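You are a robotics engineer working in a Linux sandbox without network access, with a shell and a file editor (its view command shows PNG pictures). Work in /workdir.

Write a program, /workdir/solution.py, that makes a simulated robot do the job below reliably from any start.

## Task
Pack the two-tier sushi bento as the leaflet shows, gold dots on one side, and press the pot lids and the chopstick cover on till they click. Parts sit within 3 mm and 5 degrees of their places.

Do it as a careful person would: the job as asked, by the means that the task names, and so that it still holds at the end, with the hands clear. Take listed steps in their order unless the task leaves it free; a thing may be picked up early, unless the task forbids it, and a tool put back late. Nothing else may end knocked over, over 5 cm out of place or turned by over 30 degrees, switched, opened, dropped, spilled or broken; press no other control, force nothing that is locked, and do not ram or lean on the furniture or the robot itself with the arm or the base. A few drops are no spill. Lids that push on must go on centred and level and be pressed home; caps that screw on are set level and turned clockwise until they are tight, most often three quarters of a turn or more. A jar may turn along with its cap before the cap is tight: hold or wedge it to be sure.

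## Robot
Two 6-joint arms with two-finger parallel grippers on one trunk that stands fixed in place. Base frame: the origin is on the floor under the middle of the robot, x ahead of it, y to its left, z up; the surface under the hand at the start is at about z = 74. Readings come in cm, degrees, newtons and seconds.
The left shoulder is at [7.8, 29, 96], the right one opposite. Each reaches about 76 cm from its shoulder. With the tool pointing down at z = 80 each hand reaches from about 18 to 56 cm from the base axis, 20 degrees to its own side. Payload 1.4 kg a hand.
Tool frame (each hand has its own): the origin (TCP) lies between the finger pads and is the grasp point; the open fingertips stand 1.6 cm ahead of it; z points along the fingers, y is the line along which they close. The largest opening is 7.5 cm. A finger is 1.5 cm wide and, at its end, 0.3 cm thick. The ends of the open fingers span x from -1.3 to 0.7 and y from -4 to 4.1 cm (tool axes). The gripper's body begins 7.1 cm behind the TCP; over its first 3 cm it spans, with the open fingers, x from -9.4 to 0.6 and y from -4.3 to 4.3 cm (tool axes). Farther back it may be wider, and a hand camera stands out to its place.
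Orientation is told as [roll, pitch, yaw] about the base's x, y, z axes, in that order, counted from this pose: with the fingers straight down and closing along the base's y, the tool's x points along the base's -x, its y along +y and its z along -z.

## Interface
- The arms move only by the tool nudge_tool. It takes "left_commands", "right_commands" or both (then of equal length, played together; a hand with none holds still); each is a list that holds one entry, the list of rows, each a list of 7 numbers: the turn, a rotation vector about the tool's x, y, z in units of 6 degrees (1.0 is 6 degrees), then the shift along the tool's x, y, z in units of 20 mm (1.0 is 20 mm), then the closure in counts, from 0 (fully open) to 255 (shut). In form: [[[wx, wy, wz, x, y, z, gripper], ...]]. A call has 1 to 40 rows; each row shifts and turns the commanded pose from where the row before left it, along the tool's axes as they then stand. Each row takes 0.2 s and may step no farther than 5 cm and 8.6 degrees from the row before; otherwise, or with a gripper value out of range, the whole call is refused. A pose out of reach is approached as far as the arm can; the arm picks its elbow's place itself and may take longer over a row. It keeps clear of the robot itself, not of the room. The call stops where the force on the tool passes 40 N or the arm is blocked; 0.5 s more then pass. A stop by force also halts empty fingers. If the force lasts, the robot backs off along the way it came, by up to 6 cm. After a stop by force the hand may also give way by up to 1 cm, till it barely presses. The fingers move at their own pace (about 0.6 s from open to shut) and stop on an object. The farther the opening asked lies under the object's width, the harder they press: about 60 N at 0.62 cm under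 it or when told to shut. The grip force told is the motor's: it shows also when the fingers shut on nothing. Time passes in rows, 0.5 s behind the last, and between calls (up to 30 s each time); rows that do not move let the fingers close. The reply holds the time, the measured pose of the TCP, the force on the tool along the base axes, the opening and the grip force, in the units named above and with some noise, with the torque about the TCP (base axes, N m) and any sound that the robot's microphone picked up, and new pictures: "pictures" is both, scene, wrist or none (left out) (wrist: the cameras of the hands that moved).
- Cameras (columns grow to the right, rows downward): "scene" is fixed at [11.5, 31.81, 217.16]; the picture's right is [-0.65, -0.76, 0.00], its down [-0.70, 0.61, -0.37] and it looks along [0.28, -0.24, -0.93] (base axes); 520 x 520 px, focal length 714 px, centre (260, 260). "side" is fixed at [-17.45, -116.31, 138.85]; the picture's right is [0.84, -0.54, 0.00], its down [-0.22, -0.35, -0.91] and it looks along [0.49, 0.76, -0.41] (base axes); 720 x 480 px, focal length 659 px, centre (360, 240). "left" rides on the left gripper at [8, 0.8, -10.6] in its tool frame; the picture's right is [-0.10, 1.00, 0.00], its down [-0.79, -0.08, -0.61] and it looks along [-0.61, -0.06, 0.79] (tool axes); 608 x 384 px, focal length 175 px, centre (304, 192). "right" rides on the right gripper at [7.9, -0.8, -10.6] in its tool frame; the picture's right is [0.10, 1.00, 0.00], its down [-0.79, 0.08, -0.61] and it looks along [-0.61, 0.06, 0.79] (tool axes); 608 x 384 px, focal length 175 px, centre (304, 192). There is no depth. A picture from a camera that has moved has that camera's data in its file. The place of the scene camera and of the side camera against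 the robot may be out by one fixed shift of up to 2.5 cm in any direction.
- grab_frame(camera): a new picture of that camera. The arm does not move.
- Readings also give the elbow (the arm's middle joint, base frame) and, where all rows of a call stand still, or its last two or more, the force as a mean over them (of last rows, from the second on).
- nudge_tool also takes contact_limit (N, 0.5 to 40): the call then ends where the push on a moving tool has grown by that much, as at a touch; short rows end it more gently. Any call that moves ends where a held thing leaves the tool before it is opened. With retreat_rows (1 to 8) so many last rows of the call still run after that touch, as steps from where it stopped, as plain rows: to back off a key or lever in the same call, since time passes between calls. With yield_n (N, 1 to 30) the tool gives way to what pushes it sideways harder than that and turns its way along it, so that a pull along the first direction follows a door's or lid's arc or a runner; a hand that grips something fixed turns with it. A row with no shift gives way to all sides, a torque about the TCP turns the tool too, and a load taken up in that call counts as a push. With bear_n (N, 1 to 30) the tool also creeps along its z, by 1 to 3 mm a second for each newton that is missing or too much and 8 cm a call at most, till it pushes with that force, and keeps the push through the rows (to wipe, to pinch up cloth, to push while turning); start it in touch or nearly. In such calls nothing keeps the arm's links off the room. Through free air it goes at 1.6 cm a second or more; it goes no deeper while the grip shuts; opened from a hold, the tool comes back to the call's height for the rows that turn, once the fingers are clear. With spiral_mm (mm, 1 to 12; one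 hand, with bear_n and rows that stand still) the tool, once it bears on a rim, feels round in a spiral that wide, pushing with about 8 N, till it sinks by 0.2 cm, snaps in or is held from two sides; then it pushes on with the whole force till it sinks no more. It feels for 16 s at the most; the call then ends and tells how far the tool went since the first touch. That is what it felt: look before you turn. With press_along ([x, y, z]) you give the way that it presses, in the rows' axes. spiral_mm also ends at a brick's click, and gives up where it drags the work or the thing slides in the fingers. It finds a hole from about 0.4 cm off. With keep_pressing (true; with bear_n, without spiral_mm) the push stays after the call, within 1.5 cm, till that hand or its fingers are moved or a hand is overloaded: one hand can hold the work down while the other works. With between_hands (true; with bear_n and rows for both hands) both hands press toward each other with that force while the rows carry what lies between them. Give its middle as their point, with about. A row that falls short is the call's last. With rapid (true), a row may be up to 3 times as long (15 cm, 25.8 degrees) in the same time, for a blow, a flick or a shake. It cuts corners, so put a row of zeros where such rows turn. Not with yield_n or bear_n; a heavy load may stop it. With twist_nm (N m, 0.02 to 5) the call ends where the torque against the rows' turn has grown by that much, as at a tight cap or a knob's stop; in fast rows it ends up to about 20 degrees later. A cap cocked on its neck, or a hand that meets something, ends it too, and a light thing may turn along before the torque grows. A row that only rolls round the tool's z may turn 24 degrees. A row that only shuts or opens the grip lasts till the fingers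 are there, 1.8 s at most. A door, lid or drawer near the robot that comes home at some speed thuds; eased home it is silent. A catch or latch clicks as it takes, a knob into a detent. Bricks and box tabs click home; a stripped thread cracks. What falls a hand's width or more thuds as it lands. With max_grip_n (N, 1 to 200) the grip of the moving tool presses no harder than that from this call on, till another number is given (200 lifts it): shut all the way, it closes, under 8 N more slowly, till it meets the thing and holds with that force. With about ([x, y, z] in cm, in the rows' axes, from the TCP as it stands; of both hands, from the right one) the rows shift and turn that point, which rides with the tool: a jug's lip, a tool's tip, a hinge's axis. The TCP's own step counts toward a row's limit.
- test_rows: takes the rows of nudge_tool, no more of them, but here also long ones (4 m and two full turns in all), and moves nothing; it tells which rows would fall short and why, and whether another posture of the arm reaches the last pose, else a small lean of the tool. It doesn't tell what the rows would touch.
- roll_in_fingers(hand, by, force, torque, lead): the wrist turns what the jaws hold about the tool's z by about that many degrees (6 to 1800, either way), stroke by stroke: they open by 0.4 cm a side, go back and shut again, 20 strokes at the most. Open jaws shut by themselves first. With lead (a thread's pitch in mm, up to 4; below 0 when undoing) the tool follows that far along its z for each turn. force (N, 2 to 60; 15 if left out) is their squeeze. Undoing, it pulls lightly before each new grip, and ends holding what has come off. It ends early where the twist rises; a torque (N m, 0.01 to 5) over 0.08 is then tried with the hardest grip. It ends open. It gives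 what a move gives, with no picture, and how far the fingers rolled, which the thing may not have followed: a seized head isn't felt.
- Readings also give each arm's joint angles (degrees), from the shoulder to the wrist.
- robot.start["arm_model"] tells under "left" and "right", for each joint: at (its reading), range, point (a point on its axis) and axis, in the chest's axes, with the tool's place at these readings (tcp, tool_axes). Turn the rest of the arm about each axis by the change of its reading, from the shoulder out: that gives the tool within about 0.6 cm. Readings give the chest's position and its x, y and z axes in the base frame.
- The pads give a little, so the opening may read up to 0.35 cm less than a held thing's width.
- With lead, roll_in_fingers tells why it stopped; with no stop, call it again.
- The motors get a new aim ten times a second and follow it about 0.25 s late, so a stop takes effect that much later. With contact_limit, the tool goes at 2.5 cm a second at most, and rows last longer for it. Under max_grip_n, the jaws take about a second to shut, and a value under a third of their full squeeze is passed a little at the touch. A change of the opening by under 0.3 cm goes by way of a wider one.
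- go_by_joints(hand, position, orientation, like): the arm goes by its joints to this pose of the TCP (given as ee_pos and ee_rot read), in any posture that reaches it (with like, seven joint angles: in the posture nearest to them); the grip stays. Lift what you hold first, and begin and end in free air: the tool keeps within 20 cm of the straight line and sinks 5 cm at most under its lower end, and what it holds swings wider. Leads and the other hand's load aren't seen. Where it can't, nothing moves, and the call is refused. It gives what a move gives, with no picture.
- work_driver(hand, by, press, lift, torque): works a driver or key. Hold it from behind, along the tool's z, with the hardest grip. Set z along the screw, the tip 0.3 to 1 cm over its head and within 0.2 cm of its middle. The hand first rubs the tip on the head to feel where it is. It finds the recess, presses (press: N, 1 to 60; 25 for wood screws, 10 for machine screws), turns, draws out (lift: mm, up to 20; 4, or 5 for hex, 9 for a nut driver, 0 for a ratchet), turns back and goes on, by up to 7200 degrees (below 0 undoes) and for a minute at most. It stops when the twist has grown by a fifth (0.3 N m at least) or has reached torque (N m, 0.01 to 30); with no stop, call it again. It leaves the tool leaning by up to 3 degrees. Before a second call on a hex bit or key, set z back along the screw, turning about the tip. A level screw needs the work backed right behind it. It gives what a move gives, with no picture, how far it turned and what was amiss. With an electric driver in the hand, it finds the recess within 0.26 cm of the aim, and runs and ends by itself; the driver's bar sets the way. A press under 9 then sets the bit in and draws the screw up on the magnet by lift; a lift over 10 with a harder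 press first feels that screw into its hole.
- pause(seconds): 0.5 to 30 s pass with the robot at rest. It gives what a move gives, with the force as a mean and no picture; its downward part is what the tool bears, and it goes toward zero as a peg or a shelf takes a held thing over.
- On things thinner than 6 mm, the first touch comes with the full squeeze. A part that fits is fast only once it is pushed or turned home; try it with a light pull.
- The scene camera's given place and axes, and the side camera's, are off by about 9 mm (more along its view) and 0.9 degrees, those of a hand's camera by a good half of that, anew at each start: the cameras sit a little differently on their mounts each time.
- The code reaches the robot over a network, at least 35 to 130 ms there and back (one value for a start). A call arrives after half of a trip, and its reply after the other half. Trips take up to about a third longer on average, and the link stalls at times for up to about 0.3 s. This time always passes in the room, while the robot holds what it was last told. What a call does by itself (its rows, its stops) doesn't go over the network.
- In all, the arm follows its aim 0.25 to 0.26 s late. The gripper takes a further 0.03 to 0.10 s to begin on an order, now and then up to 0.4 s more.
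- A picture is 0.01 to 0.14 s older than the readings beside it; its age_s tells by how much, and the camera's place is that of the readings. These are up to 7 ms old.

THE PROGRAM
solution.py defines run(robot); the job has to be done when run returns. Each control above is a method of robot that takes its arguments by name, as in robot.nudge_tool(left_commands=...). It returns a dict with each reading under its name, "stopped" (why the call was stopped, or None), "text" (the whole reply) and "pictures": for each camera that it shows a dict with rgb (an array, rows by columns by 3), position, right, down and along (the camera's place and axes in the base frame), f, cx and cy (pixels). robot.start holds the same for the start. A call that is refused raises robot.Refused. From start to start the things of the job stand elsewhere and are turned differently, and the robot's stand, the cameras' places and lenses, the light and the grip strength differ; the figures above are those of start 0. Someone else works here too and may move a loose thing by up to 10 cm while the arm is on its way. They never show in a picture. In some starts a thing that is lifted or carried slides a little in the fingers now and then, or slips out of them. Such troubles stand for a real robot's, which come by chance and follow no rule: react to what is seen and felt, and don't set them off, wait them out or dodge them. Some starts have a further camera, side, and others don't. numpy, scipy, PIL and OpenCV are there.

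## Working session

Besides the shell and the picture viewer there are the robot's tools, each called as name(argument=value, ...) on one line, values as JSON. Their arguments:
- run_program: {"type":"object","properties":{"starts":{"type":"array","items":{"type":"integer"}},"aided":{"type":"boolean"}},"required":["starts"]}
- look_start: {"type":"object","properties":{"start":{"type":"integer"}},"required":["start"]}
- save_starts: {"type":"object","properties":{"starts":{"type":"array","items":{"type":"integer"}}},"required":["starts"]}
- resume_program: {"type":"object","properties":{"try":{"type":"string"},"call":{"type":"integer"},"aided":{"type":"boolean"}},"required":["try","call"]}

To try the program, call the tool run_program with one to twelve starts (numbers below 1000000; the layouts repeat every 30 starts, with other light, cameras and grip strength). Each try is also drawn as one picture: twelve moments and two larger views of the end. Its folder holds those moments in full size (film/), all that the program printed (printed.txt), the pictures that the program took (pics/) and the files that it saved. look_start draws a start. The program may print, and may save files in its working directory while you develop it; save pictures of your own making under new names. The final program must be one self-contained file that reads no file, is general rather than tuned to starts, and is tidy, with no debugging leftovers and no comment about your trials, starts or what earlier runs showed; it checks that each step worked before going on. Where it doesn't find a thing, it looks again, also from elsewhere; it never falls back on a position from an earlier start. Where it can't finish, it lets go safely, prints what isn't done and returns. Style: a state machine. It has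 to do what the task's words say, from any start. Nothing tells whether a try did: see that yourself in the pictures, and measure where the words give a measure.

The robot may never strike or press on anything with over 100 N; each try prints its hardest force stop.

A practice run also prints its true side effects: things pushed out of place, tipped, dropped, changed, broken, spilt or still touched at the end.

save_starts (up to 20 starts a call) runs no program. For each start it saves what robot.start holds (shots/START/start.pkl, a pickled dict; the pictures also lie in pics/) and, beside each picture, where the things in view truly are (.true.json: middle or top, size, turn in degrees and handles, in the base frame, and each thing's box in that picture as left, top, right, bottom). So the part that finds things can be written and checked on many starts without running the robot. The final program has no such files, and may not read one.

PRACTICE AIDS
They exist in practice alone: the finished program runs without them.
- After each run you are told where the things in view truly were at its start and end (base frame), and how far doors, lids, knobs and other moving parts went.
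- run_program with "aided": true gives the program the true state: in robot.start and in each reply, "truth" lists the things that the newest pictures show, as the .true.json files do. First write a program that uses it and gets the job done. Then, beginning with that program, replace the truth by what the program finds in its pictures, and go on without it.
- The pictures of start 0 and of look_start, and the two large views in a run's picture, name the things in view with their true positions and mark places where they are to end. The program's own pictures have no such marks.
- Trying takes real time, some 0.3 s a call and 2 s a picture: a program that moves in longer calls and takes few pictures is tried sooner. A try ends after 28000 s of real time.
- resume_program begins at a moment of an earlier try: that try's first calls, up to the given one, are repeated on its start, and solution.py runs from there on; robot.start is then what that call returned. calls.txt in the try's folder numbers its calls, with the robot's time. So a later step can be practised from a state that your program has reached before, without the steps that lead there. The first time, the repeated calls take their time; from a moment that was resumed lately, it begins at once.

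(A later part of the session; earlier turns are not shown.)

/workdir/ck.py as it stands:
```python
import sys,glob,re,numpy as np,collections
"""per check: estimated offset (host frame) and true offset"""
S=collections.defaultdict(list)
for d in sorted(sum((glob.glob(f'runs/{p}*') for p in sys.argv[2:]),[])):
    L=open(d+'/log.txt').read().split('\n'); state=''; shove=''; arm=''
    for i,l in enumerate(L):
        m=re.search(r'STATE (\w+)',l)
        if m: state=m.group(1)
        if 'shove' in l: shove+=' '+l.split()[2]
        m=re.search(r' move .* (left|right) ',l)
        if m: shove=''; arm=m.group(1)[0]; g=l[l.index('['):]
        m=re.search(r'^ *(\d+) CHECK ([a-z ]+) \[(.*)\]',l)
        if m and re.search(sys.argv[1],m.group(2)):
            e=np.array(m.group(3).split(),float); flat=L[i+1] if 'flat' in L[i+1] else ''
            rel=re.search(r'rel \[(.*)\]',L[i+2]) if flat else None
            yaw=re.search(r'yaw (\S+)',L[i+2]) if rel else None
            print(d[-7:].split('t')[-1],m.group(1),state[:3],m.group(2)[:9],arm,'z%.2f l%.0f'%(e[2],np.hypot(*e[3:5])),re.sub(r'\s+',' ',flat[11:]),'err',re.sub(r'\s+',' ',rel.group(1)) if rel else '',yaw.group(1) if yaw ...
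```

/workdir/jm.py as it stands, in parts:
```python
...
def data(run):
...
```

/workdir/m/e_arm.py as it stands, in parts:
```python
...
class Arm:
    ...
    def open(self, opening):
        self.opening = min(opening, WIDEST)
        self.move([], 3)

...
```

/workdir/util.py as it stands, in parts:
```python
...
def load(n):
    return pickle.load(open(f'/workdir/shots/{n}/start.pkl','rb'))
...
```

View /workdir/v/a.png

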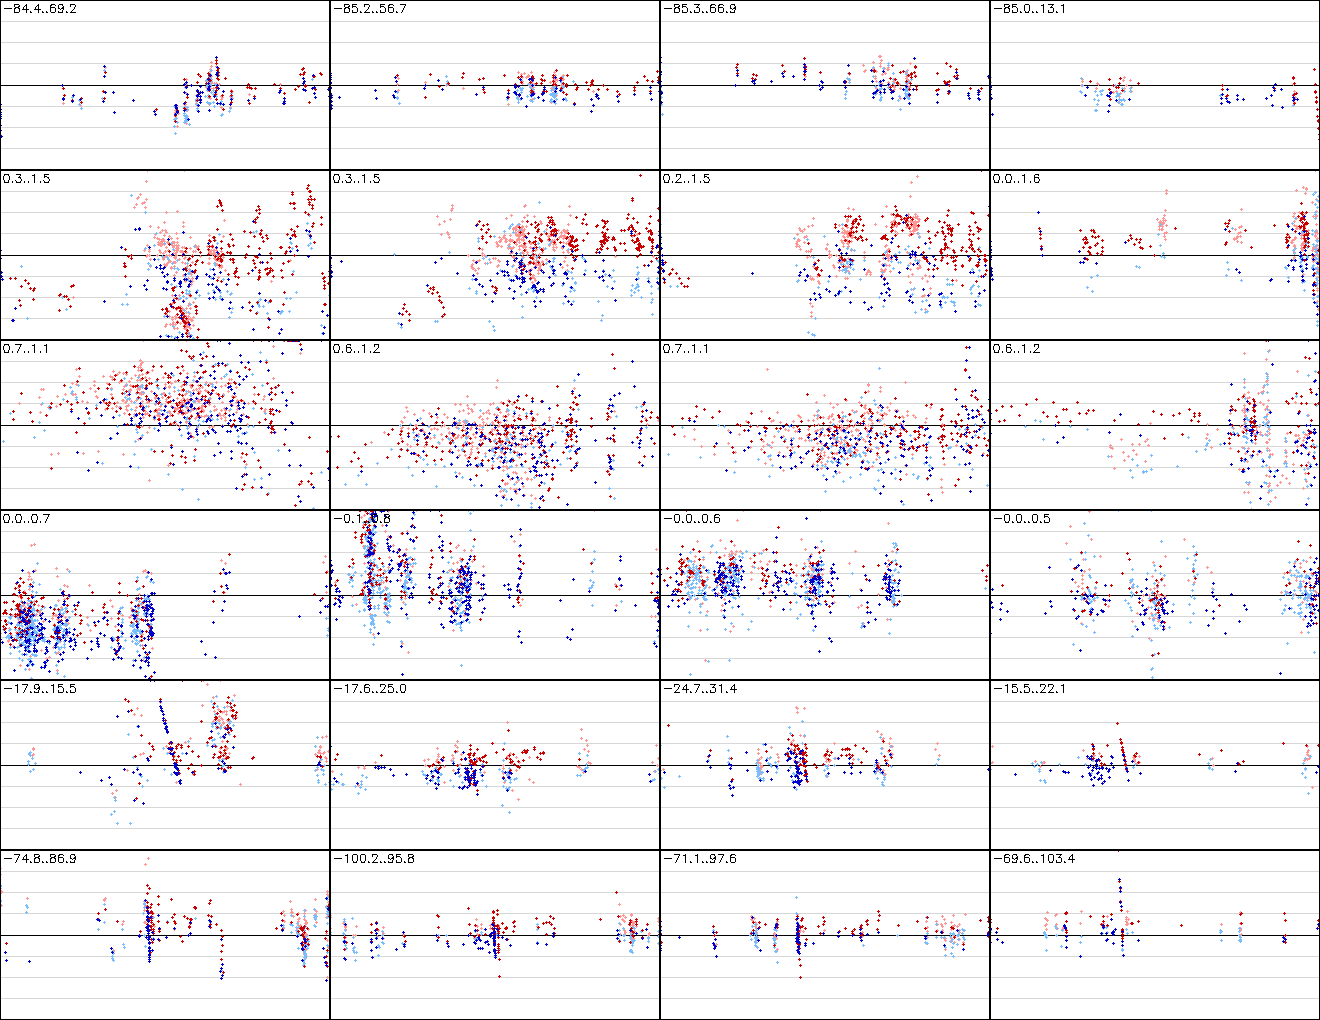

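```bash
cd /workdir && cat > jm2.py <<'EOF'
from jm import *
D=data(sys.argv[1])[sys.argv[2]]
for p,d in zip(D,D[1:]):
    if int(sys.argv[3])<=d['call']<=int(sys.argv[4]): print(d['call'],d['n'],'cmd',d['qa']-p['qa'],'got',d['q']-p['q'],'lead',d['qa']-d['q'],'%.0f'%d['g'])
EOF
OMP_NUM_THREADS=1 python3 jm2.py 022_start10 right 1335 1394 | sed 's/  */ /g'
```

```text
1335 18 cmd [ 4.34 -0.33 4.13 7.34 5.38 76.12] got [ 4.3 -1.05 4.34 7.18 5.27 75.47] lead [-0.13 -1.62 1.02 -1.15 1.35 0.16] 37
1336 1 cmd [-0. 0. 0. 0. 0. 0.] got [-0.06 0.08 -0.02 -0.16 -0.03 0.05] lead [-0.07 -1.7 1.04 -1. 1.38 0.11] 37
1337 2 cmd [-0.04 -1.46 1.89 -2.02 1.73 0.49] got [-0.08 -0.38 1.18 -1.24 1.75 0.41] lead [-0.03 -2.78 1.75 -1.78 1.35 0.19] 37
1338 2 cmd [ 0.03 -1.06 0.74 -0.88 -0.1 0.07] got [ 0.11 -1.35 0.88 -1.02 -0.07 0.34] lead [-0.1 -2.49 1.61 -1.65 1.33 -0.08] 37
1339 3 cmd [-0.1 0.74 0.42 -0.88 -0.04 -0.3 ] got [-0.15 -0.02 1.08 -1.21 0.05 -0.27] lead [-0.05 -1.72 0.95 -1.32 1.24 -0.11] 37
1340 3 cmd [ 0.03 1.17 -0.19 -0.55 -0.08 -0.03] got [ 0.02 0.92 0.07 -0.78 -0.04 0.01] lead [-0.04 -1.48 0.69 -1.1 1.2 -0.15] 37
1341 2 cmd [ 0. 0.5 0.01 -0.3 -0.04 -0.05] got [ 0. 0.63 0.01 -0.55 0.03 0.01] lead [-0.05 -1.61 0.69 -0.85 1.14 -0.21] 37
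1342 1 cmd [0. 0. 0. 0. 0. 0.] got [0. 0. 0. 0. 0. 0.] lead [-0.05 -1.61 0.69 -0.85 1.14 -0.21] 37
1343 3 cmd [-0.11 0.47 0.79 -1.19 0.24 0.21] got [-0.14 0.44 0.48 -0.81 0.04 0.15] lead [-0.01 -1.58 1. -1.22 1.34 -0.14] 37
1344 3 cmd [ 0.03 0.51 0.76 -1.3 0.19 0.06] got [ 0.11 0.84 0.38 -1.22 -0.01 -0.11] lead [-0.1 -1.91 1.38 -1.3 1.54 0.03] 37
1345 3 cmd [-0.09 0.36 0.99 -1.37 0.2 0.17] got [-0.13 0.3 0.99 -1.26 0.32 0.12] lead [-0.06 -1.85 1.37 -1.4 1.41 0.08] 37
1346 3 cmd [ 0.04 0.7 0.52 -1.28 -0.15 0.05] got [-0.05 0.34 0.97 -1.61 0.03 0.11] lead [ 0.03 -1.49 0.92 -1.07 1.23 0.02] 37
1347 3 cmd [ 0.09 0.87 -0.08 -0.54 -0.19 -0.06] got [-0.01 0.98 0.19 -0.96 0.06 0.13] lead [ 0.13 -1.6 0.66 -0.65 0.98 -0.17] 37
1348 1 cmd [0. 0. 0. 0. 0. 0.] got [ 0.04 0.03 -0.06 0.06 -0.1 -0.04] lead [ 0.09 -1.63 0.72 -0.7 1.08 -0.14] 37
1349 2 cmd [-0.04 -0.14 -0.26 0.45 0.05 0.12] got [-0.02 0.02 -0.09 0.36 0.07 -0.06] lead [ 0.06 -1.78 0.56 -0.62 1.06 0.03] 37
1350 2 cmd [-0.03 -0.16 -0.15 0.07 -0.02 0.17] got [ 0.02 -0. -0.07 0.13 -0.07 0.38] lead [ 0.01 -1.93 0.47 -0.68 1.11 -0.18] 37
1351 2 cmd [-0.05 -0.16 -0.08 -0.08 0.03 -0.25] got [ 0.02 -0.08 0.05 -0.19 0.05 -0.04] lead [-0.06 -2.01 0.35 -0.57 1.1 -0.39] 37
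1352 6 cmd [0. 0. 0. 0. 0. 0.] got [-0.02 0.05 -0.28 0.31 0.01 -0.17] lead [-0.03 -2.06 0.63 -0.87 1.09 -0.22] 255
1353 5 cmd [ 0. -2.08 -2.01 4.12 -0. -0. ] got [ 0.02 -1.57 -1.66 3.53 -0.03 -0.09] lead [-0.06 -2.58 0.27 -0.28 1.11 -0.13] 255
1354 2 cmd [-0.02 -0.59 -0.21 0.52 0.01 0.07] got [ 0.04 -0.81 -0.23 0.53 -0.03 0.01] lead [-0.12 -2.36 0.29 -0.29 1.15 -0.07] 255
1355 1 cmd [ 0. 0. 0. 0. 0. -0.] got [-0.12 0.05 -0.06 0.1 0.13 0.12] lead [ 0. -2.41 0.35 -0.39 1.02 -0.19] 255
1356 6 cmd [ 0. -2.86 -4.47 7.37 -0. -0. ] got [ 0.11 -2.92 -4.21 7.24 -0.08 -0.1 ] lead [-0.1 -2.35 0.09 -0.26 1.1 -0.1 ] 255
1357 8 cmd [ 0.78 2.62 -0.18 -0.49 -2.52 0.08] got [ 0.63 2.2 -0.78 0.35 -2.02 0.18] lead [ 0.04 -1.93 0.69 -1.1 0.6 -0.2 ] 255
1358 1 cmd [ 0. -0. 0. -0. -0. 0.] got [-0. 0.02 -0.03 0.01 0. 0. ] lead [ 0.04 -1.95 0.72 -1.11 0.6 -0.2 ] 255
1359 2 cmd [ 0.24 -1.37 1.87 -2.82 0.61 -0.13] got [ 0.37 -0.72 1.45 -2.75 0.08 -0.42] lead [-0.09 -2.6 1.14 -1.18 1.13 0.1 ] 255
1360 3 cmd [-0.24 0.06 1.32 -1.73 0.56 0.27] got [-0.31 -0.35 1.91 -2.18 0.59 0.53] lead [-0.01 -2.19 0.54 -0.73 1.09 -0.16] 255
1361 3 cmd [ 0.05 0.98 0.07 -0.78 -0.06 -0.28] got [ 0.14 0.45 -0.16 -0.17 -0.07 -0.03] lead [-0.1 -1.66 0.78 -1.34 1.11 -0.41] 255
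1362 3 cmd [-0.1 0.72 0.43 -1. 0.02 -0.25] got [-0.21 0.82 0.31 -1.37 0.03 -0.21] lead [ 0. -1.76 0.9 -0.97 1.1 -0.45] 255
1363 3 cmd [ 0.09 0.5 0.76 -0.88 -0. -0.04] got [ 0.09 0.26 0.87 -0.82 -0.02 0.04] lead [ 0. -1.53 0.8 -1.03 1.12 -0.53] 255
1364 2 cmd [-0.01 0.4 0.05 -0.38 0.02 -0.08] got [-0.06 0.53 -0. -0.34 0.05 -0.02] lead [ 0.06 -1.66 0.85 -1.08 1.09 -0.59] 255
1365 1 cmd [-0. 0. -0. 0. 0. 0.] got [ 0. -0.02 0.03 -0.01 -0. -0. ] lead [ 0.05 -1.64 0.82 -1.07 1.09 -0.58] 255
1366 3 cmd [-0.04 0.53 0.74 -1.39 -0.01 -0.06] got [ 0.07 0.46 0.6 -1.28 -0.07 -0.29] lead [-0.06 -1.57 0.96 -1.18 1.15 -0.35] 255
1367 3 cmd [-0.11 0.62 0.6 -1.14 0.07 0.23] got [-0.05 0.49 0.91 -1.41 -0. -0.05] lead [-0.12 -1.44 0.65 -0.91 1.23 -0.08] 255
1368 3 cmd [-0.04 0.84 0.27 -1.03 0.07 0.28] got [-0.18 1.12 0.06 -0.69 0.14 0.22] lead [ 0.02 -1.72 0.85 -1.25 1.16 -0.02] 255
1369 2 cmd [ 0.15 -0.07 0.36 -0.71 -0.08 0.06] got [ 0.15 0.1 0.29 -0.86 -0.11 0.21] lead [ 0.02 -1.89 0.91 -1.1 1.19 -0.17] 255
1370 2 cmd [ 0. -0.16 0.03 0.16 0.02 -0.15] got [0.01 0.07 0.2 0.03 0.08 0.01] lead [ 0.01 -2.11 0.74 -0.96 1.14 -0.33] 255
1371 2 cmd [-0. -0.22 -0.16 0.13 -0.05 -0.16] got [ 0.03 -0.07 0.05 0.05 -0.1 -0.02] lead [-0.02 -2.26 0.53 -0.88 1.18 -0.47] 255
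1372 2 cmd [-0.03 -0.15 -0.21 0.08 0.04 -0.14] got [-0.15 -0.42 -0. -0.14 0.16 -0.11] lead [ 0.1 -1.99 0.33 -0.66 1.07 -0.51] 255
1373 1 cmd [0. 0. 0. 0. 0. 0.] got [ 0. 0.02 0.02 -0.04 0. 0. ] lead [ 0.1 -2.01 0.31 -0.62 1.07 -0.51] 255
1374 3 cmd [ 0.06 0.61 0.11 -0.47 -0.05 0.01] got [ 0.05 0.04 0.04 -0.09 -0. -0.05] lead [ 0.1 -1.43 0.37 -1. 1.02 -0.45] 255
1375 3 cmd [ 0.01 0.63 0.09 -0.46 -0.04 0.05] got [ 0.09 0.33 0.19 -0.72 -0.06 -0.1 ] lead [ 0.03 -1.14 0.27 -0.74 1.04 -0.3 ] 255
1376 3 cmd [-0.06 0.62 0.09 -0.25 0.01 0.14] got [-0.16 0.1 0.04 -0.12 0.01 0.16] lead [ 0.13 -0.61 0.32 -0.87 1.03 -0.33] 255
1377 3 cmd [ 0.12 0.61 0.11 -0.27 -0.01 -0.04] got [ 0.18 0.46 -0.44 0.31 -0.13 -0.15] lead [ 0.07 -0.47 0.87 -1.45 1.15 -0.22] 255
1378 3 cmd [-0.05 0.28 0.62 -0.77 0.11 0.09] got [-0.17 -0.06 0.2 -0.26 0.08 0.06] lead [ 0.19 -0.13 1.3 -1.97 1.19 -0.19] 255
1379 3 cmd [ 0.13 0.4 0.45 -0.6 0.03 0.03] got [ 0.16 0.03 0.35 -0.57 -0.05 0.02] lead [ 0.15 0.24 1.4 -2. 1.27 -0.17] 255
1380 3 cmd [ 0. -0.44 -0.27 0.71 -0. -0. ] got [ 0.03 -0.03 -0.04 0.06 -0. -0.03] lead [ 0.12 -0.18 1.17 -1.36 1.27 -0.14] 255
1381 1 cmd [ 0. 0. 0. 0. -0. -0.] got [0. 0. 0. 0. 0. 0.] lead [ 0.12 -0.18 1.17 -1.36 1.27 -0.14] 255
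1382 2 cmd [ 0.19 -0.4 0.55 -0.09 -0.17 0.41] got [ 0.2 -0.21 0.27 -0.3 -0.27 -0.01] lead [ 0.12 -0.37 1.45 -1.14 1.37 0.27] 255
1383 2 cmd [-0.01 -0.23 0.28 0.25 0.06 0.41] got [ 0.06 -0.1 0.21 -0.16 -0.09 0.34] lead [ 0.05 -0.49 1.52 -0.73 1.52 0.33] 255
1384 2 cmd [-0.07 -0.14 0.06 0.41 0.14 0.03] got [-0.15 -0.2 0.22 -0.02 0.13 0.34] lead [ 0.13 -0.44 1.36 -0.3 1.53 0.02] 255
1385 2 cmd [ 0.08 0.04 -0.16 0.43 0. -0.34] got [ 0.11 -0.07 0.16 -0.09 -0. -0.01] lead [ 0.09 -0.33 1.04 0.23 1.53 -0.31] 255
1386 2 cmd [-0.04 0.1 -0.32 0.53 0. -0.33] got [-0.09 -0.05 0.07 0.07 0.02 -0.1 ] lead [ 0.15 -0.19 0.65 0.69 1.52 -0.55] 255
1387 1 cmd [-0. 0. 0. 0. 0. 0.] got [0. 0. 0. 0. 0. 0.] lead [ 0.15 -0.19 0.65 0.69 1.52 -0.55] 255
1388 2 cmd [ 0.06 0.09 -0.25 0.61 0.09 -0.2 ] got [ 0.1 0.29 -0.49 0.79 0.03 -0.25] lead [ 0.11 -0.39 0.9 0.5 1.58 -0.5 ] 255
1389 1 cmd [0. 0. 0. 0. 0. 0.] got [0. 0. 0. 0. 0. 0.] lead [ 0.11 -0.39 0.9 0.5 1.58 -0.5 ] 255
1390 3 cmd [0. 0. 0. 0. 0. 0.] got [ 0.01 0.58 0.14 0.73 -0.04 0.01] lead [ 0.1 -0.96 0.76 -0.23 1.62 -0.51] 64
1391 5 cmd [ 0. -2.25 -1.78 4.06 -0. -0. ] got [-0.02 -1.1 -1.26 4.42 0.01 -0.02] lead [ 0.12 -2.11 0.23 -0.59 1.61 -0.49] 64
1392 4 cmd [-0.01 -1.17 -0.49 -0.52 -0.09 -0.02] got [ 0.06 -1.17 -0.8 -0.18 0.27 -0.24] lead [ 0.04 -2.11 0.54 -0.94 1.26 -0.27] 64
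1393 6 cmd [ 0. -2.69 -3.54 6.26 -0. -0. ] got [-0.19 -2.63 -3.58 6.1 0.08 0.07] lead [ 0.23 -2.16 0.59 -0.78 1.18 -0.34] 64
1394 18 cmd [ -5.17 3.01 -5.61 -6.9 -6. -76.69] got [ -4.9 2.16 -5.43 -7.25 -5.66 -76.46] lead [-0.04 -1.31 0.42 -0.42 0.85 -0.57] 0
```

```bash
cd /workdir && cat > jm3.py <<'EOF'
from jm import *
for run,s in [('022_start10','right'),('022_start14','right'),('022_start6','right'),('022_start19','right'),('022_start21','right'),('022_start0','right'),('022_start23','right'),('022_start23','left'),('022_start6','left')]:
    D=data(run)[s]; Ds=np.arange(0,.81,.05)[:,None]; st=np.zeros((len(Ds),6)); res=[]
    for p,d in zip(D,D[1:]):
        s0=st.copy()
        for dq in np.diff(d['path'],axis=0): st=np.clip(st+dq,-Ds,Ds)
        cmd=d['qa']-p['qa']
        if not d['stop'] and .3<np.abs(cmd).max()<8: res.append(d['q']-p['q']-cmd+(st-s0))
    res=np.array(res); c=np.minimum(np.abs(res),.6).mean(0)
    print(run[4:],s,len(res),'D',Ds[c.argmin(0),0],'res',c.min(0),'none',c[0])
EOF
OMP_NUM_THREADS=1 python3 jm3.py | sed 's/  */ /g'
```

```text
start10 right 997 D [0. 0.4 0.2 0.25 0.2 0.1 ] res [0.07 0.18 0.22 0.26 0.08 0.1 ] none [0.07 0.25 0.25 0.28 0.1 0.11]
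start14 right 910 D [0.05 0.45 0.2 0.25 0.2 0.15] res [0.07 0.17 0.22 0.26 0.08 0.08] none [0.07 0.22 0.25 0.28 0.1 0.1 ]
start6 right 800 D [0. 0.45 0.25 0.25 0.15 0.1 ] res [0.07 0.17 0.23 0.27 0.09 0.08] none [0.07 0.23 0.26 0.29 0.11 0.1 ]
start19 right 562 D [0. 0.35 0.25 0.25 0.2 0.15] res [0.07 0.16 0.19 0.26 0.1 0.08] none [0.07 0.21 0.23 0.29 0.11 0.09]
start21 right 391 D [0.05 0.4 0.25 0.2 0.1 0.15] res [0.06 0.15 0.21 0.24 0.07 0.07] none [0.06 0.19 0.26 0.28 0.09 0.08]
start0 right 90 D [0.05 0.55 0.2 0.15 0.15 0.15] res [0.05 0.16 0.32 0.32 0.06 0.07] none [0.06 0.24 0.33 0.33 0.08 0.09]
start23 right 205 D [0. 0.55 0.15 0.15 0.15 0.1 ] res [0.05 0.16 0.22 0.26 0.07 0.09] none [0.05 0.23 0.25 0.28 0.09 0.1 ]
start23 left 463 D [0. 0.4 0.25 0.3 0.2 0.15] res [0.06 0.22 0.33 0.32 0.08 0.08] none [0.06 0.27 0.36 0.33 0.09 0.1 ]
start6 left 219 D [0. 0.4 0.25 0.4 0.15 0.15] res [0.06 0.16 0.24 0.27 0.09 0.07] none [0.06 0.21 0.27 0.3 0.1 0.08]
```

```bash
cd /workdir && ls runs | sed 's/_.*//' | uniq -c | tr '\n' ' '; python3 ck.py "maki|ball|roll" 022 | awk '$3=="CHE"||$3=="INS"' | cut -c1-120 | sed 's/  */ /g' | grep -v "rice" | head -100
```

```text
      1 002       1 004       1 005       1 006       8 007       1 008       1 009       2 010       2 011       2 012       2 013       3 014       3 015       6 016       6 017       2 018       1 019       4 020       5 021       7 022 0 261 CHE carrot ma r z-0.05 l0 [0.18 0.07] 0.19 0.1 err 0.12 0.14 -0.01 -0.0 | shove 0.20 0.12 0.08
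0 324 CHE carrot ma l z0.02 l1 [-0.15 0. ] 0.15 0.1 err 0.12 0.08 0. -0.0 | shove 0.04
0 444 CHE avocado m r z-0.03 l1 [-0. 0.07] 0.07 0.1 err 0.06 0.05 -0.01 -0.0 | shove 0.36 0.17 0.26
10 277 CHE carrot ma r z-0.03 l1 [0.24 0.07] 0.25 0.2 err 0.07 0.06 0.01 -0.0 | shove 0.27 0.11 0.11
10 331 CHE carrot ma r z-0.05 l1 [0.04 0.2 ] 0.20 0.2 err 0.07 0.07 0.01 -0.0 | shove 0.09
10 444 CHE carrot ma r z-0.00 l1 [0.2 0.07] 0.21 0.3 err -0.06 0.09 0.01 -0.0 | shove 0.20 0.19 0.16
10 495 CHE carrot ma r z-0.00 l1 [0.02 0.02] 0.03 0.2 err -0.01 0.06 0.01 -0.0 | shove 0.17 0.06
10 569 CHE avocado m r z-0.06 l1 [0.03 0.02] 0.03 0.2 err 0.11 -0.01 -0.01 0.0 | shove 0.26 0.33 0.10
10 667 CHE avocado m r z-0.02 l0 [0.06 0.05] 0.08 0.1 err 0.05 0.03 -0. 0.0 | shove 0.26 0.11 0.06
10 713 CHE cabbage m r z-0.07 l1 [0.27 0.01] 0.27 0.2 err 0.14 -0.06 -0.02 -0.0 | shove 0.07
10 766 CHE cabbage m r z-0.05 l1 [ 0.03 -0.03] 0.04 0.2 err 0.1 -0.01 -0.02 0.0 | shove 0.08
10 827 CHE cabbage m r z-0.04 l0 [0.03 0.08] 0.09 0.1 err 0.11 -0.04 -0.02 0.0 | shove 0.26 0.01
10 829 INS cabbage m r z-0.01 l0 [0.03 0.08] 0.08 0.1 err 0.12 -0.04 -0.02 0.0 | shove 
10 831 INS cabbage m r z-0.02 l0 [ 0.03 -0.02] 0.04 0.2 err 0.12 -0.01 -0.02 -0.0 | shove 
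10 833 INS avocado m r z-0.01 l0 [0.05 0.04] 0.06 0.2 err 0.03 0.04 -0.01 0.0 | shove 
10 835 INS avocado m r z0.02 l1 [-0. -0.01] 0.01 0.5 err 0.08 0.02 0.02 0.0 | shove 
10 837 INS carrot ma r z-0.02 l0 [-0.01 0.04] 0.04 0.2 err 0.01 0.1 -0.01 -0.0 | shove 
10 839 INS carrot ma r z0.00 l0 [0.05 0.16] 0.16 0.1 err 0.05 0.06 0.02 0.0 | shove 
14 290 CHE carrot ma r z0.06 l1 [-0.02 0.02] 0.03 0.3 err 0.03 0.11 -0.01 0.0 | shove 0.20 0.17 0.12
14 386 CHE carrot ma r z0.05 l2 [ 0.18 -0.2 ] 0.27 0.3 err -0.11 0.11 -0.01 -0.0 | shove 0.05
14 454 CHE carrot ma r z0.03 l2 [-0.02 -0.07] 0.07 0.4 err 0.01 0.02 -0. 0.0 | shove 0.08
14 515 CHE avocado m r z0.15 l1 [-0.01 0.02] 0.02 0.2 err 0.11 -0. 0.01 0.0 | shove 0.30 0.19 0.05
14 619 CHE avocado m r z0.00 l2 [-0.05 -0.25] 0.26 0.3 err 0.04 -0.05 -0. 0.0 | shove 0.26 0.09
14 685 CHE avocado m r z0.08 l1 [-0.07 0.02] 0.08 0.2 err 0.02 -0.01 0.01 0.0 | shove 0.19 0.17 0.08
14 743 CHE cabbage m r z0.02 l1 [-0.14 -0.09] 0.17 0.3 err -0.06 -0.15 0.01 -0.0 | shove 0.17 0.17 0.05
14 805 CHE cabbage m r z0.03 l1 [ 0.08 -0.04] 0.09 0.2 err -0.06 -0.17 0.02 -0.0 | shove 0.13 0.12 0.08
14 807 INS cabbage m r z0.00 l0 [ 0.07 -0.05] 0.09 0.2 err -0.07 -0.17 0.02 0.0 | shove 
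14 809 INS cabbage m r z-0.01 l0 [-0.16 -0.08] 0.18 0.3 err -0.04 -0.13 0.01 0.0 | shove 
14 811 INS avocado m r z0.04 l1 [-0.08 -0.07] 0.11 0.6 err -0.06 -0.03 0.04 0.0 | shove 
14 813 INS avocado m r z0.01 l1 [0.02 0.01] 0.02 0.9 err -0.02 -0.03 0.01 0.0 | shove 
14 815 INS carrot ma r z0.02 l1 [-0.01 -0.05] 0.06 0.4 err -0.07 0.01 -0. -0.0 | shove 
14 817 INS carrot ma r z0.04 l1 [-0.02 -0.01] 0.02 0.5 err 0.07 -0.02 0.02 -0.0 | shove 
19 219 CHE carrot ma r z-0.06 l2 [ 0.15 -0.31] 0.35 0.5 err 0.09 0.14 -0.03 -0.0 | shove 0.37 0.04
19 270 CHE carrot ma r z0.06 l1 [-0.04 0.14] 0.14 0.4 err -0. 0.15 -0. -0.0 | shove 0.06
19 380 CHE carrot ma r z0.07 l1 [ 0.02 -0.02] 0.03 0.2 err -0.04 0.07 0.01 -0.0 | shove 0.26 0.21 0.14
19 442 CHE avocado m r z0.01 l1 [ 0.03 -0.02] 0.04 0.3 err 0.07 -0.04 -0. 0.0 | shove 0.31 0.08
19 547 CHE avocado m r z0.04 l1 [0.1 0.1] 0.14 0.2 err -0. -0.01 0. 0.0 | shove 0.26 0.03
19 694 CHE cabbage m r z0.03 l1 [ 0.01 -0.21] 0.21 0.4 err 0.07 -0.01 0. 0.0 | shove 0.15 0.15 0.14
19 743 CHE cabbage m r z0.04 l1 [0.06 0.03] 0.07 0.2 err 0.03 -0.06 0.01 -0.0 | shove 0.02
19 846 CHE cabbage m r z0.00 l1 [ 0.15 -0.12] 0.20 0.2 err -0.01 -0.06 -0.01 0.0 | shove 0.22 0.09
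19 848 INS cabbage m r z0.00 l0 [ 0.16 -0.09] 0.18 0.2 err 0.03 -0.07 -0. 0.0 | shove 
19 850 INS cabbage m r z0.03 l0 [0.05 0.03] 0.06 0.3 err 0.04 -0.05 0.03 -0.0 | shove 
19 852 INS avocado m r z0.04 l0 [0.09 0.03] 0.10 0.4 err -0.06 -0. 0.03 -0.0 | shove 
19 854 INS avocado m r z0.00 l1 [ 0.02 -0.05] 0.05 0.8 err 0.04 -0.01 0.01 0.0 | shove 
19 856 INS carrot ma r z0.04 l1 [ 0.01 -0.03] 0.03 0.4 err -0.02 -0.01 0.02 0.0 | shove 
19 858 INS carrot ma r z0.04 l1 [-0.03 0.11] 0.12 0.6 err 0.01 0.12 0.03 -0.0 | shove 
21 221 CHE carrot ma r z-0.00 l2 [0.15 0.03] 0.15 0.4 err 0.13 0.04 -0.04 -0.0 | shove 0.45 0.06
21 329 CHE carrot ma r z0.08 l1 [0.04 0.01] 0.04 0.3 err -0.08 -0.01 -0.05 -0.0 | shove 0.14 0.14 0.11
21 441 CHE avocado m r z0.05 l1 [0.12 0.06] 0.13 0.3 err 0.03 -0.1 0.01 -0.0 | shove 0.25 0.03
21 544 CHE avocado m r z0.02 l1 [0.05 0.05] 0.07 0.3 err -0.05 -0.09 -0.01 0.0 | shove 0.20 0.03
21 644 CHE cabbage m r z-0.02 l1 [ 0.05 -0.02] 0.05 0.3 err 0.03 -0.09 0.04 -0.0 | shove 0.13 0.19 0.07
21 748 CHE cabbage m r z0.03 l1 [0.09 0.07] 0.12 0.1 err -0.06 -0. 0.02 0.0 | shove 0.25 0.06
21 750 INS cabbage m r z0.01 l0 [0.11 0.04] 0.12 0.1 err -0.06 -0.03 0.02 -0.0 | shove 
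21 752 INS cabbage m r z-0.01 l1 [ 0.04 -0.04] 0.06 0.4 err 0.03 -0.08 0.03 0.0 | shove 
21 754 INS avocado m r z0.02 l1 [0.03 0.05] 0.06 0.4 err -0.05 -0.07 0. -0.0 | shove 
21 756 INS avocado m r z-0.02 l1 [0.1 0.05] 0.11 0.4 err 0.02 -0.08 -0. -0.0 | shove 
21 758 INS carrot ma r z0.04 l1 [0.02 0.04] 0.04 0.5 err -0.03 0.01 -0.01 0.0 | shove 
21 760 INS carrot ma r z0.03 l1 [ 0.15 -0.02] 0.15 0.6 err 0.09 0.03 0.01 0.0 | shove 
23 269 CHE carrot ma l z-0.04 l1 [-0.2 0.19] 0.27 0.2 err 0.11 0.13 0.01 -0.0 | shove 0.22 0.03
23 423 CHE carrot ma l z-0.06 l1 [-0.39 0.18] 0.42 0.2 err 0.04 0.12 0.01 0.0 | shove 0.05
23 496 CHE carrot ma l z-0.03 l1 [-0.35 0.13] 0.37 0.2 err 0.11 0.07 0.01 -0.0 | shove 0.16 0.10
23 554 CHE carrot ma r z-0.08 l0 [0.07 0.06] 0.09 0.1 err -0.02 0.06 0.01 -0.0 | shove 0.03
23 628 CHE carrot ma l z-0.02 l1 [-0.16 0.12] 0.20 0.1 err -0.07 -0.05 -0. 0.0 | shove 0.14 0.11 0.06
23 698 CHE avocado m l z-0.07 l1 [-0.2 0.13] 0.24 0.3 err 0.14 0.03 0. -0.0 | shove 0.19 0.08
23 751 CHE avocado m r z-0.03 l1 [-0.19 0.1 ] 0.22 0.2 err 0.11 0.03 0.01 -0.0 | shove 0.01
23 819 CHE avocado m r z-0.11 l1 [-0.03 0.01] 0.03 0.3 err 0.05 0.06 -0. 0.0 | shove 0.10 0.09
23 879 CHE avocado m l z-0.01 l1 [-0.2 0.07] 0.21 0.2 err -0.02 -0.02 -0.01 -0.0 | shove 0.13 0.09
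23 931 CHE avocado m r z-0.02 l1 [0.05 0.06] 0.08 0.2 err 0.02 -0.07 -0.01 -0.0 | shove 0.05
6 377 CHE carrot ma r z-0.08 l1 [0.11 0.2 ] 0.23 0.3 err 0.15 0.15 -0.02 0.0 | shove 0.14 0.12 0.12
6 480 CHE carrot ma r z-0.13 l1 [ 0.14 -0.24] 0.28 0.5 err 0.21 0.07 -0.03 -0.0 | shove 0.19 0.08
6 528 CHE carrot ma r z-0.07 l1 [0.1 0.09] 0.13 0.2 err 0.15 0.15 -0.02 -0.0 | shove 0.10
6 643 CHE carrot ma l z-0.06 l1 [0.03 0.2 ] 0.20 0.3 err -0.01 0.1 -0.01 0.0 | shove 0.13 0.07
6 740 CHE avocado m r z-0.10 l1 [0.08 0.02] 0.08 0.3 err 0.11 0.09 -0.01 -0.0 | shove 0.08
6 801 CHE avocado m l z-0.08 l0 [-0.16 0.02] 0.17 0.1 err 0.02 -0. -0. -0.0 | shove 0.13 0.07
6 907 CHE cabbage m r z-0.12 l1 [-0.04 0.03] 0.06 0.3 err 0.16 -0.04 -0.02 -0.0 | shove 0.24 0.19 0.02
6 1012 CHE cabbage m r z-0.11 l0 [0.04 0.05] 0.06 0.1 err 0.01 -0.08 -0.01 0.0 | shove 0.24 0.18 0.02
6 1014 INS cabbage m r z-0.02 l0 [0.04 0.06] 0.08 0.1 err 0.03 -0.08 -0. 0.0 | shove 
6 1016 INS cabbage m r z-0.04 l0 [-0.04 0.04] 0.06 0.1 err 0.16 -0.04 -0.04 -0.0 | shove 
6 1018 INS avocado m r z0.00 l0 [-0.18 0.05] 0.19 0.3 err 0.05 0.01 0.01 0.0 | shove 
6 1020 INS avocado m r z-0.00 l0 [ 0.09 -0.02] 0.09 0.3 err 0.07 0.08 -0.01 -0.0 | shove 
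6 1022 INS carrot ma r z-0.01 l0 [0.01 0.19] 0.19 0.4 err 0.08 0.12 0. 0.0 | shove 
6 1024 INS carrot ma r z-0.00 l0 [0.1 0.05] 0.11 0.4 err 0.13 0.15 -0.01 -0.0 | shove 
```

```bash
cd /workdir && cat m/c_vision.py | sed -n 1,200p
```

```text
# -------------------------------------------------------------------------------------- colours

# For each colour, in a picture balanced to white paper and to the table's brightness: the mean and
# the spread of log brightness, of log red over green and of log green over blue, and how common it is.
COLOURS = {
    'table': (4.65, 0.22, 0.23, 0.35, 0.05, 0.06, 30),
    'sheen': (4.88, 0.12, 0.10, 0.13, 0.04, 0.05, 3),
    'black': (3.60, 0.02, -0.01, 0.45, 0.05, 0.05, 5),
    'glare': (4.50, 0.0, -0.01, 0.35, 0.035, 0.035, 1),
    'red': (4.70, 0.98, 0.12, 0.35, 0.20, 0.09, 4),
    'chilli': (4.80, 1.10, 0.32, 0.30, 0.10, 0.05, 1.5),
    'pink': (5.00, 0.52, 0.03, 0.25, 0.16, 0.05, 0.5),
    'green': (4.35, -0.27, 0.78, 0.35, 0.09, 0.17, 1),
    'nori': (3.78, -0.01, 0.18, 0.30, 0.08, 0.09, 0.5),
    'rice': (5.18, 0.10, 0.23, 0.16, 0.045, 0.06, 1),
    'cream': (5.25, 0.02, 0.11, 0.20, 0.04, 0.04, 1),
    'white': (5.22, 0.0, 0.0, 0.24, 0.025, 0.025, 5),
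    'gold': (4.85, 0.27, 0.92, 0.35, 0.09, 0.22, 0.5),
    'bamboo': (5.15, 0.19, 0.33, 0.20, 0.045, 0.07, 1),
    'carrot': (5.28, 0.50, 0.70, 0.17, 0.12, 0.20, 0.3),
    'avocado': (5.13, -0.21, 0.72, 0.16, 0.08, 0.22, 0.3),
    'cabbage': (5.15, 0.95, -0.66, 0.18, 0.30, 0.24, 0.3),
}
TABLE_LEVEL, SHADES = 85.0, 64


def tones(rgb):
    logs = np.log(rgb + 10.0)
    return np.stack([logs.max(-1), logs[..., 0] - logs[..., 1], logs[..., 1] - logs[..., 2]], -1)


def colour_tables():
    """For each cell of a grid over the square roots of r, g and b: how likely each colour is, and how
    well the cell fits each colour if that may lie in shade."""
    levels = ((np.arange(SHADES) + 0.5) * 18 / SHADES) ** 2
    grid = tones(np.stack(np.meshgrid(levels, levels, levels, indexing='ij'), -1).reshape(-1, 3))
    odds, fits = {}, {}
    for name, (*mean, light, red, blue, share) in COLOURS.items():
        sigma = np.array([light, red, blue])
        odds[name] = share / sigma.prod() * (1 + (((grid - mean) / sigma) ** 2).sum(1) / 8) ** -5.5
        shade = np.clip(grid[:, :1] - mean[0], -1.1, 0)
        shaded = tones(np.maximum(np.exp(mean[0] - np.array([0, mean[1], mean[1] + mean[2]])
                                         - max(0, -mean[1], -mean[1] - mean[2])) - 10, 0) * np.exp(1.1 * shade))
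        fits[name] = np.exp(-(((grid - shaded) / (sigma + [0, 0.03, 0.03])) ** 2).sum(1) / 6).astype(np.float32)
    total = sum(odds.values()) + 0.5
    return {name: (value / total).astype(np.float32) for name, value in odds.items()}, fits


COLOUR_ODDS, COLOUR_FITS = colour_tables()


def colour_gain(pictures):
    """The gains that make a camera show white things grey and the table at its usual brightness."""
    pixels = np.vstack([cv2.blur(picture['rgb'], (3, 3))[::3, ::3].reshape(-1, 3) for picture in pictures])
    pixels = pixels[pixels.max(1) < 245].astype(np.float32)
    cast, bins = np.log((pixels[:, :2] + 1) / (pixels[:, 1:] + 1)), np.arange(-0.12, 0.2, 0.005)
    counts = np.histogram2d(*cast.T, bins, weights=pixels[:, 1] ** 4)[0]
    red, blue = bins[list(np.unravel_index(cv2.GaussianBlur(counts, (0, 0), 2).argmax(), counts.shape))] + 0.0025
    gain = np.exp([-red, 0, blue])
    table = np.abs(tones(pixels * gain)[:, 1:] - COLOURS['table'][1:3]).max(1) < 0.06
    return (gain * TABLE_LEVEL / np.median(pixels[table & (pixels[:, 1] > 30), 1])).astype(np.float32)


def balanced(rgb, gain):
    """The picture with these gains; a channel that is overexposed is at least as bright as the others."""
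    result = rgb.astype(np.float32) * gain
    return np.where(rgb > 248, result.max(2, keepdims=True), result)


def sample(image, pixels, outside=0.0):
    pixels = np.clip(pixels, -1000, 5000).astype(np.float32)
    return cv2.remap(image, pixels[..., 0], pixels[..., 1], cv2.INTER_LINEAR, borderValue=outside)


class View:
    """A picture. pose is where its camera was; clear is 1 where the gripper is not in the way."""

    def __init__(self, picture, gain, pose):
        self.rgb = cv2.GaussianBlur(balanced(picture['rgb'], gain), (0, 0), 0.5)
        self.focal = picture['f']
        self.centre = np.array([picture['cx'], picture['cy']]) - 0.5
        self.pose = pose
        self.clear = np.zeros(self.rgb.shape[:2], np.float32)
        self.clear[2:-2, 2:-2] = 1
        shade = np.minimum(np.sqrt(self.rgb) * (SHADES / 18), SHADES - 1).astype(np.int32)
        self.cell = (shade[..., 0] * SHADES + shade[..., 1]) * SHADES + shade[..., 2]
        self.maps = {}

    def shows(self, colours):
        """How likely each pixel is to have one of the colours."""
        if colours not in self.maps:
            self.maps[colours] = sum(COLOUR_ODDS[name][self.cell] for name in colours)
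            if colours == WOOD:
                self.maps[colours] *= self.stands_out()
        return self.maps[colours]

    def may_show(self, colours):
        """Like shows, but also for the colours in shade."""
        if ('shaded', colours) not in self.maps:
            fits = [0.6 * COLOUR_FITS[name][self.cell] for name in colours if name in COLOUR_FITS]
            self.maps['shaded', colours] = np.max(fits + [self.shows(colours)], 0)
        return self.maps['shaded', colours]

    def yellowness(self):
        return np.log(np.clip(self.rgb @ np.float32([0.5, 1, -0.5]), 0, None) + 10)

    def stands_out(self):
        """How much yellower and lighter than its surroundings a narrow thing is at each pixel."""
        window = np.ones((27, 27) if self.focal < 400 else (11, 11), np.uint8)
        return np.clip(cv2.morphologyEx(self.yellowness(), cv2.MORPH_TOPHAT, window) * 5 - 0.5, 0, 1)

    def pixels(self, points):
        """The pixels of points given in the camera's frame."""
        return points[..., :2] / np.maximum(points[..., 2:], 1e-3) * self.focal + self.centre

    def project(self, points):
        return self.pixels(place(inverse(self.pose), points))

    def without(self, parts):
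        """The view with these parts hidden."""
        view = copy.copy(self)
        view.clear = self.clear.copy()
        for part in parts:
            points = place(inverse(self.pose) @ part.world(), part.kind.body.corners)
            if points[:, 2].max() > 2:
                view.cover(np.c_[points[:, :2], np.maximum(points[:, 2], 1)], 0)
        return view

    def cover(self, points, grow):
        """Marks the hull of these points, given in the camera's frame, as hidden."""
        hull = cv2.convexHull(np.clip(self.pixels(points), -3000, 3000).round().astype(np.int32))
        cv2.fillConvexPoly(self.clear, hull, 0)
        cv2.polylines(self.clear, [hull], True, 0, 2 * grow + 1)


# ------------------------------------------------------------------------------ fitting outlines

Fit = namedtuple('Fit', 'step information seen share')
EDGE_NOISE = 0.6


def outline_points(view, outline, relative):
    """Points along a silhouette, a few pixels apart, and for each the way along it, outside on its right."""
    eye = inverse(relative)[:3, 3]
    edges = outline.solid.silhouette(eye)
    height = edges[:, :, 2].mean(1)
    sight = eye - outline.solid.centre
    faces = outline.facing is None or sight @ outline.facing > 0.2 * norm(sight)
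    edges = edges[(height >= outline.low) & (height <= outline.high) & faces]
    start, along = edges[:, 0], edges[:, 1] - edges[:, 0]
    across = np.cross(start - eye, along)
    spans = norm(across) / (norm(start - eye) * norm(start + along - eye)) * view.focal
    marks = np.r_[0, np.cumsum(spans)]
    at = np.arange(1.0, marks[-1], max(2.5, marks[-1] / 160))
    k = np.searchsorted(marks, at) - 1
    side = np.sign(((start - outline.solid.centre) * across).sum(1))
    return start[k] + along[k] * ((at - marks[k]) / spans[k])[:, None], along[k] * side[k, None]


def find_edges(view, colours, pixels, normals, reach):
    """Along each normal, how far off the colours end, and how sure that is. With no colours, any edge will do."""
    offsets = np.arange(-reach - 2.5, reach + 2.6, 0.5)
    lines = pixels[:, None] + normals[:, None] * offsets[:, None]
    rgb = sample(view.rgb, lines)
    change = rgb[:, 7:-3] - rgb[:, 3:-7]
    if colours in (BLACK, RED):
        change -= 0.75 * change.mean(2, keepdims=True)
    slope, offsets = norm(change), offsets[5:-5]
    peak = slope >= cv2.dilate(slope, np.ones((1, 3), np.uint8))
    sure = peak * slope / (slope + 10)
    if colours:
        inside, outside = (cv2.blur(sample(image, lines), (3, 1)) for image in (view.may_show(colours), view.shows(colours)))
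        sure *= np.clip(1.5 * inside[:, 1:-9], 0, 1) * (1 - 0.8 * outside[:, 9:-1])
    sure *= cv2.erode(sample(view.clear, lines), np.ones((1, 7), np.uint8))[:, 5:-5] > 0.99
    best = (sure * np.exp(-0.5 * (offsets / reach) ** 2)).argmax(1)
    rows = np.arange(len(best))
    weight = np.clip(slope - 0.6 * slope[rows, best, None], 0, None) + 1e-6
    weight *= np.abs(offsets - offsets[best, None]) <= 1.5
    return (weight * offsets).sum(1) / weight.sum(1), np.clip(3 * sure[rows, best] - 0.3, 0, 1)


def pixel_jacobian(view, relative, points, normals):
    """How far each point moves along its normal for a step of the part in its own axes."""
    seen = place(relative, points)
    gradient = np.c_[normals, -(normals * seen[:, :2]).sum(1) / seen[:, 2]] * view.focal / seen[:, 2:]
    gradient = gradient @ relative[:3, :3]
    return np.c_[gradient, np.cross(points, gradient)]


def fit_outlines(view, contours, relative, prior, start, reaches):
    """Moves a part, from relative @ pose_of(start) in the camera's frame, till its outlines lie on the
    picture's edges. contours(pose) gives each visible outline with its points and directions;
    prior is the covariance of the step. The edges of one outline may share a small bias."""
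    step, stiffness = start, np.linalg.inv(prior)
    for reach in reaches:
        pose, found = relative @ pose_of(step), []
        for outline, points, along in contours(pose):
            pixels = view.pixels(place(pose, points))
```

```bash
cd /workdir && python3 - <<'EOF'
import pickle
R=pickle.load(open('runs/022_start10/replies.pkl','rb'))
t=R[839][2]['truth']; t=t['things'] if isinstance(t,dict) else t
for x in t: print({k:v for k,v in x.items() if k not in('box','handles')})
EOF
ls runs/022_start10/k08[23]*
```

```text
{'name': 'black bento tier', 'centre': [42.5, -25.0, 76.1], 'size': [20.0, 13.5, 4.2], 'yaw': -90.0, 'tilt': 0, 'foot_top_z': [74.0, 78.2]}
{'name': 'red bento tier', 'centre': [53.8, -49.0, 76.4], 'size': [20.0, 13.5, 4.8], 'yaw': -79.0, 'tilt': 0, 'foot_top_z': [74.0, 78.8]}
{'name': 'bento divider', 'centre': [24.2, 15.1, 75.9], 'size': [12.5, 0.3, 3.1], 'yaw': -98.0, 'tilt': 0, 'foot_top_z': [74.4, 77.5]}
{'name': 'bento divider', 'centre': [42.5, -21.8, 75.9], 'size': [12.5, 0.3, 3.1], 'yaw': 179.0, 'tilt': 0, 'foot_top_z': [74.4, 77.5]}
{'name': 'bento divider', 'centre': [42.5, -28.2, 75.9], 'size': [12.5, 0.3, 3.1], 'yaw': -180.0, 'tilt': 0, 'foot_top_z': [74.4, 77.5]}
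{'name': 'carrot maki', 'centre': [39.7, -18.6, 75.7], 'size': [3.6, 3.6, 2.6], 'yaw': 136.0, 'tilt': 0, 'foot_top_z': [74.4, 77.0]}
{'name': 'carrot maki', 'centre': [45.4, -18.6, 75.7], 'size': [3.6, 3.6, 2.6], 'yaw': -135.0, 'tilt': 0, 'foot_top_z': [74.4, 77.0]}
{'name': 'avocado maki', 'centre': [45.2, -25.0, 75.7], 'size': [3.6, 3.6, 2.6], 'yaw': -90.0, 'tilt': 0, 'foot_top_z': [74.4, 77.0]}
{'name': 'avocado maki', 'centre': [39.7, -25.1, 75.7], 'size': [3.6, 3.6, 2.6], 'yaw': -70.0, 'tilt': 0, 'foot_top_z': [74.4, 77.0]}
{'name': 'cabbage maki', 'centre': [45.2, -31.5, 75.7], 'size': [3.6, 3.6, 2.6], 'yaw': -51.0, 'tilt': 0, 'foot_top_z': [74.4, 77.0]}
{'name': 'cabbage maki', 'centre': [39.7, -31.5, 75.7], 'size': [3.6, 3.6, 2.6], 'yaw': 28.0, 'tilt': 0, 'foot_top_z': [74.4, 77.0]}
{'name': 'rice paper roll', 'centre': [44.6, 9.1, 76.1], 'size': [3.4, 9.0, 3.0], 'yaw': 111.0, 'tilt': 0, 'foot_top_z': [74.6, 77.6]}
{'name': 'rice ball', 'centre': [26.6, -2.4, 75.7], 'size': [5.0, 4.8, 2.6], 'yaw': -84.0, 'tilt': 8, 'foot_top_z': [74.0, 77.4]}
{'name': 'peanut sauce pot', 'centre': [30.5, -63.5, 75.1], 'size': [3.4, 3.4, 2.2], 'yaw': -22.0, 'tilt': 0, 'foot_top_z': [74.0, 76.2]}
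{'name': 'chilli sauce pot', 'centre': [39.0, -75.1, 75.1], 'size': [3.4, 3.4, 2.2], 'yaw': -25.0, 'tilt': 0, 'foot_top_z': [74.0, 76.2]}
{'name': 'bento lid', 'centre': [33.7, -46.4, 75.2], 'size': [20.0, 13.5, 2.5], 'yaw': 0.0, 'tilt': 0, 'foot_top_z': [74.0, 76.5]}
runs/022_start10/k0822_RELEASE.pkl
runs/022_start10/k0825_CHECK.pkl
runs/022_start10/k0827_CHOOSE.pkl
runs/022_start10/k0827_INSPECT.pkl
```

```bash
cd /workdir && grep -h "snap" runs/022_start10/log.txt | awk '$1>=827 && $1<=839'; sed -n 200,240p m/c_vision.py; cp runs/022_start10/s$(grep -h " 839   snap" runs/022_start10/log.txt | awk '{printf "%03d",$3}').jpg v/a.jpg
```

```text
 827   snap 168 ['black tier', 'cabbage maki'] [True, True]
 829   snap 169 ['black tier', 'cabbage maki'] [True, True]
 831   snap 170 ['black tier', 'cabbage maki'] [True, True]
 833   snap 171 ['black tier', 'avocado maki'] [True, True]
 835   snap 172 ['black tier', 'avocado maki'] [True, True]
 837   snap 173 ['black tier', 'carrot maki'] [True, True]
 839   snap 174 ['black tier', 'carrot maki'] [True, True]
            pixels = view.pixels(place(pose, points))
            keep = (place(pose, points)[:, 2] > 2) & (sample(view.clear, pixels[None])[0] > 0.99)
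            if keep.sum() < 3:
                continue
            points, pixels = points[keep], pixels[keep]
            normals = np.cross(place(pose, points), along[keep] @ pose[:3, :3].T)[:, :2]
            normals /= norm(normals)[:, None]
            offset, sure = find_edges(view, outline.colours, pixels, normals, reach)
            angle = np.arctan2(normals[:, 1], normals[:, 0])[:, None]
            bias = np.c_[np.cos(angle * [0, 1, 2]), np.sin(angle * [1, 2])] * outline.bias
            found.append((points, normals, pixels + normals * offset[:, None], sure, bias))
        if not found:
            return Fit(step, np.zeros((6, 6)), 0, 0.0)
        for scale in (reach / 2, reach / 3, reach / 4):
            pose = relative @ pose_of(step)
            information, pull, hits = np.zeros((6, 6)), np.zeros(6), []
            for points, normals, targets, sure, bias in found:
                miss = ((targets - view.pixels(place(pose, points))) * normals).sum(1)
                weight = sure / (1 + (miss / max(scale, 0.7)) ** 2) ** 2 / EDGE_NOISE ** 2
                columns = np.c_[pixel_jacobian(view, pose, points, normals), miss]
                shared = (bias.T * weight) @ columns
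                sums = (columns.T * weight) @ columns - shared.T @ np.linalg.solve(
                    (bias.T * weight) @ bias + np.eye(5), shared)
                information += sums[:6, :6]
                pull += sums[:6, 6]
                hits.append(sure * (np.abs(miss) < 1 + bias[0, 0]))
            step = step_of(pose_of(step) @ pose_of(np.linalg.solve(information + stiffness, pull - stiffness @ step)))
    hits = np.concatenate(hits)
    return Fit(step, information, len(hits), hits.mean())


# ------------------------------------------------------------------------------ searching the table

Hit = namedtuple('Hit', 'score x y yaw')


def ground_map(views, colours, heights, xs, ys):
    """For a grid over the table, how much each cell shows the colours at all these heights, and
    whether it was seen; the views count the more the finer they are."""
    total, weights = 0.0, 1e-9
    for view in views:
```

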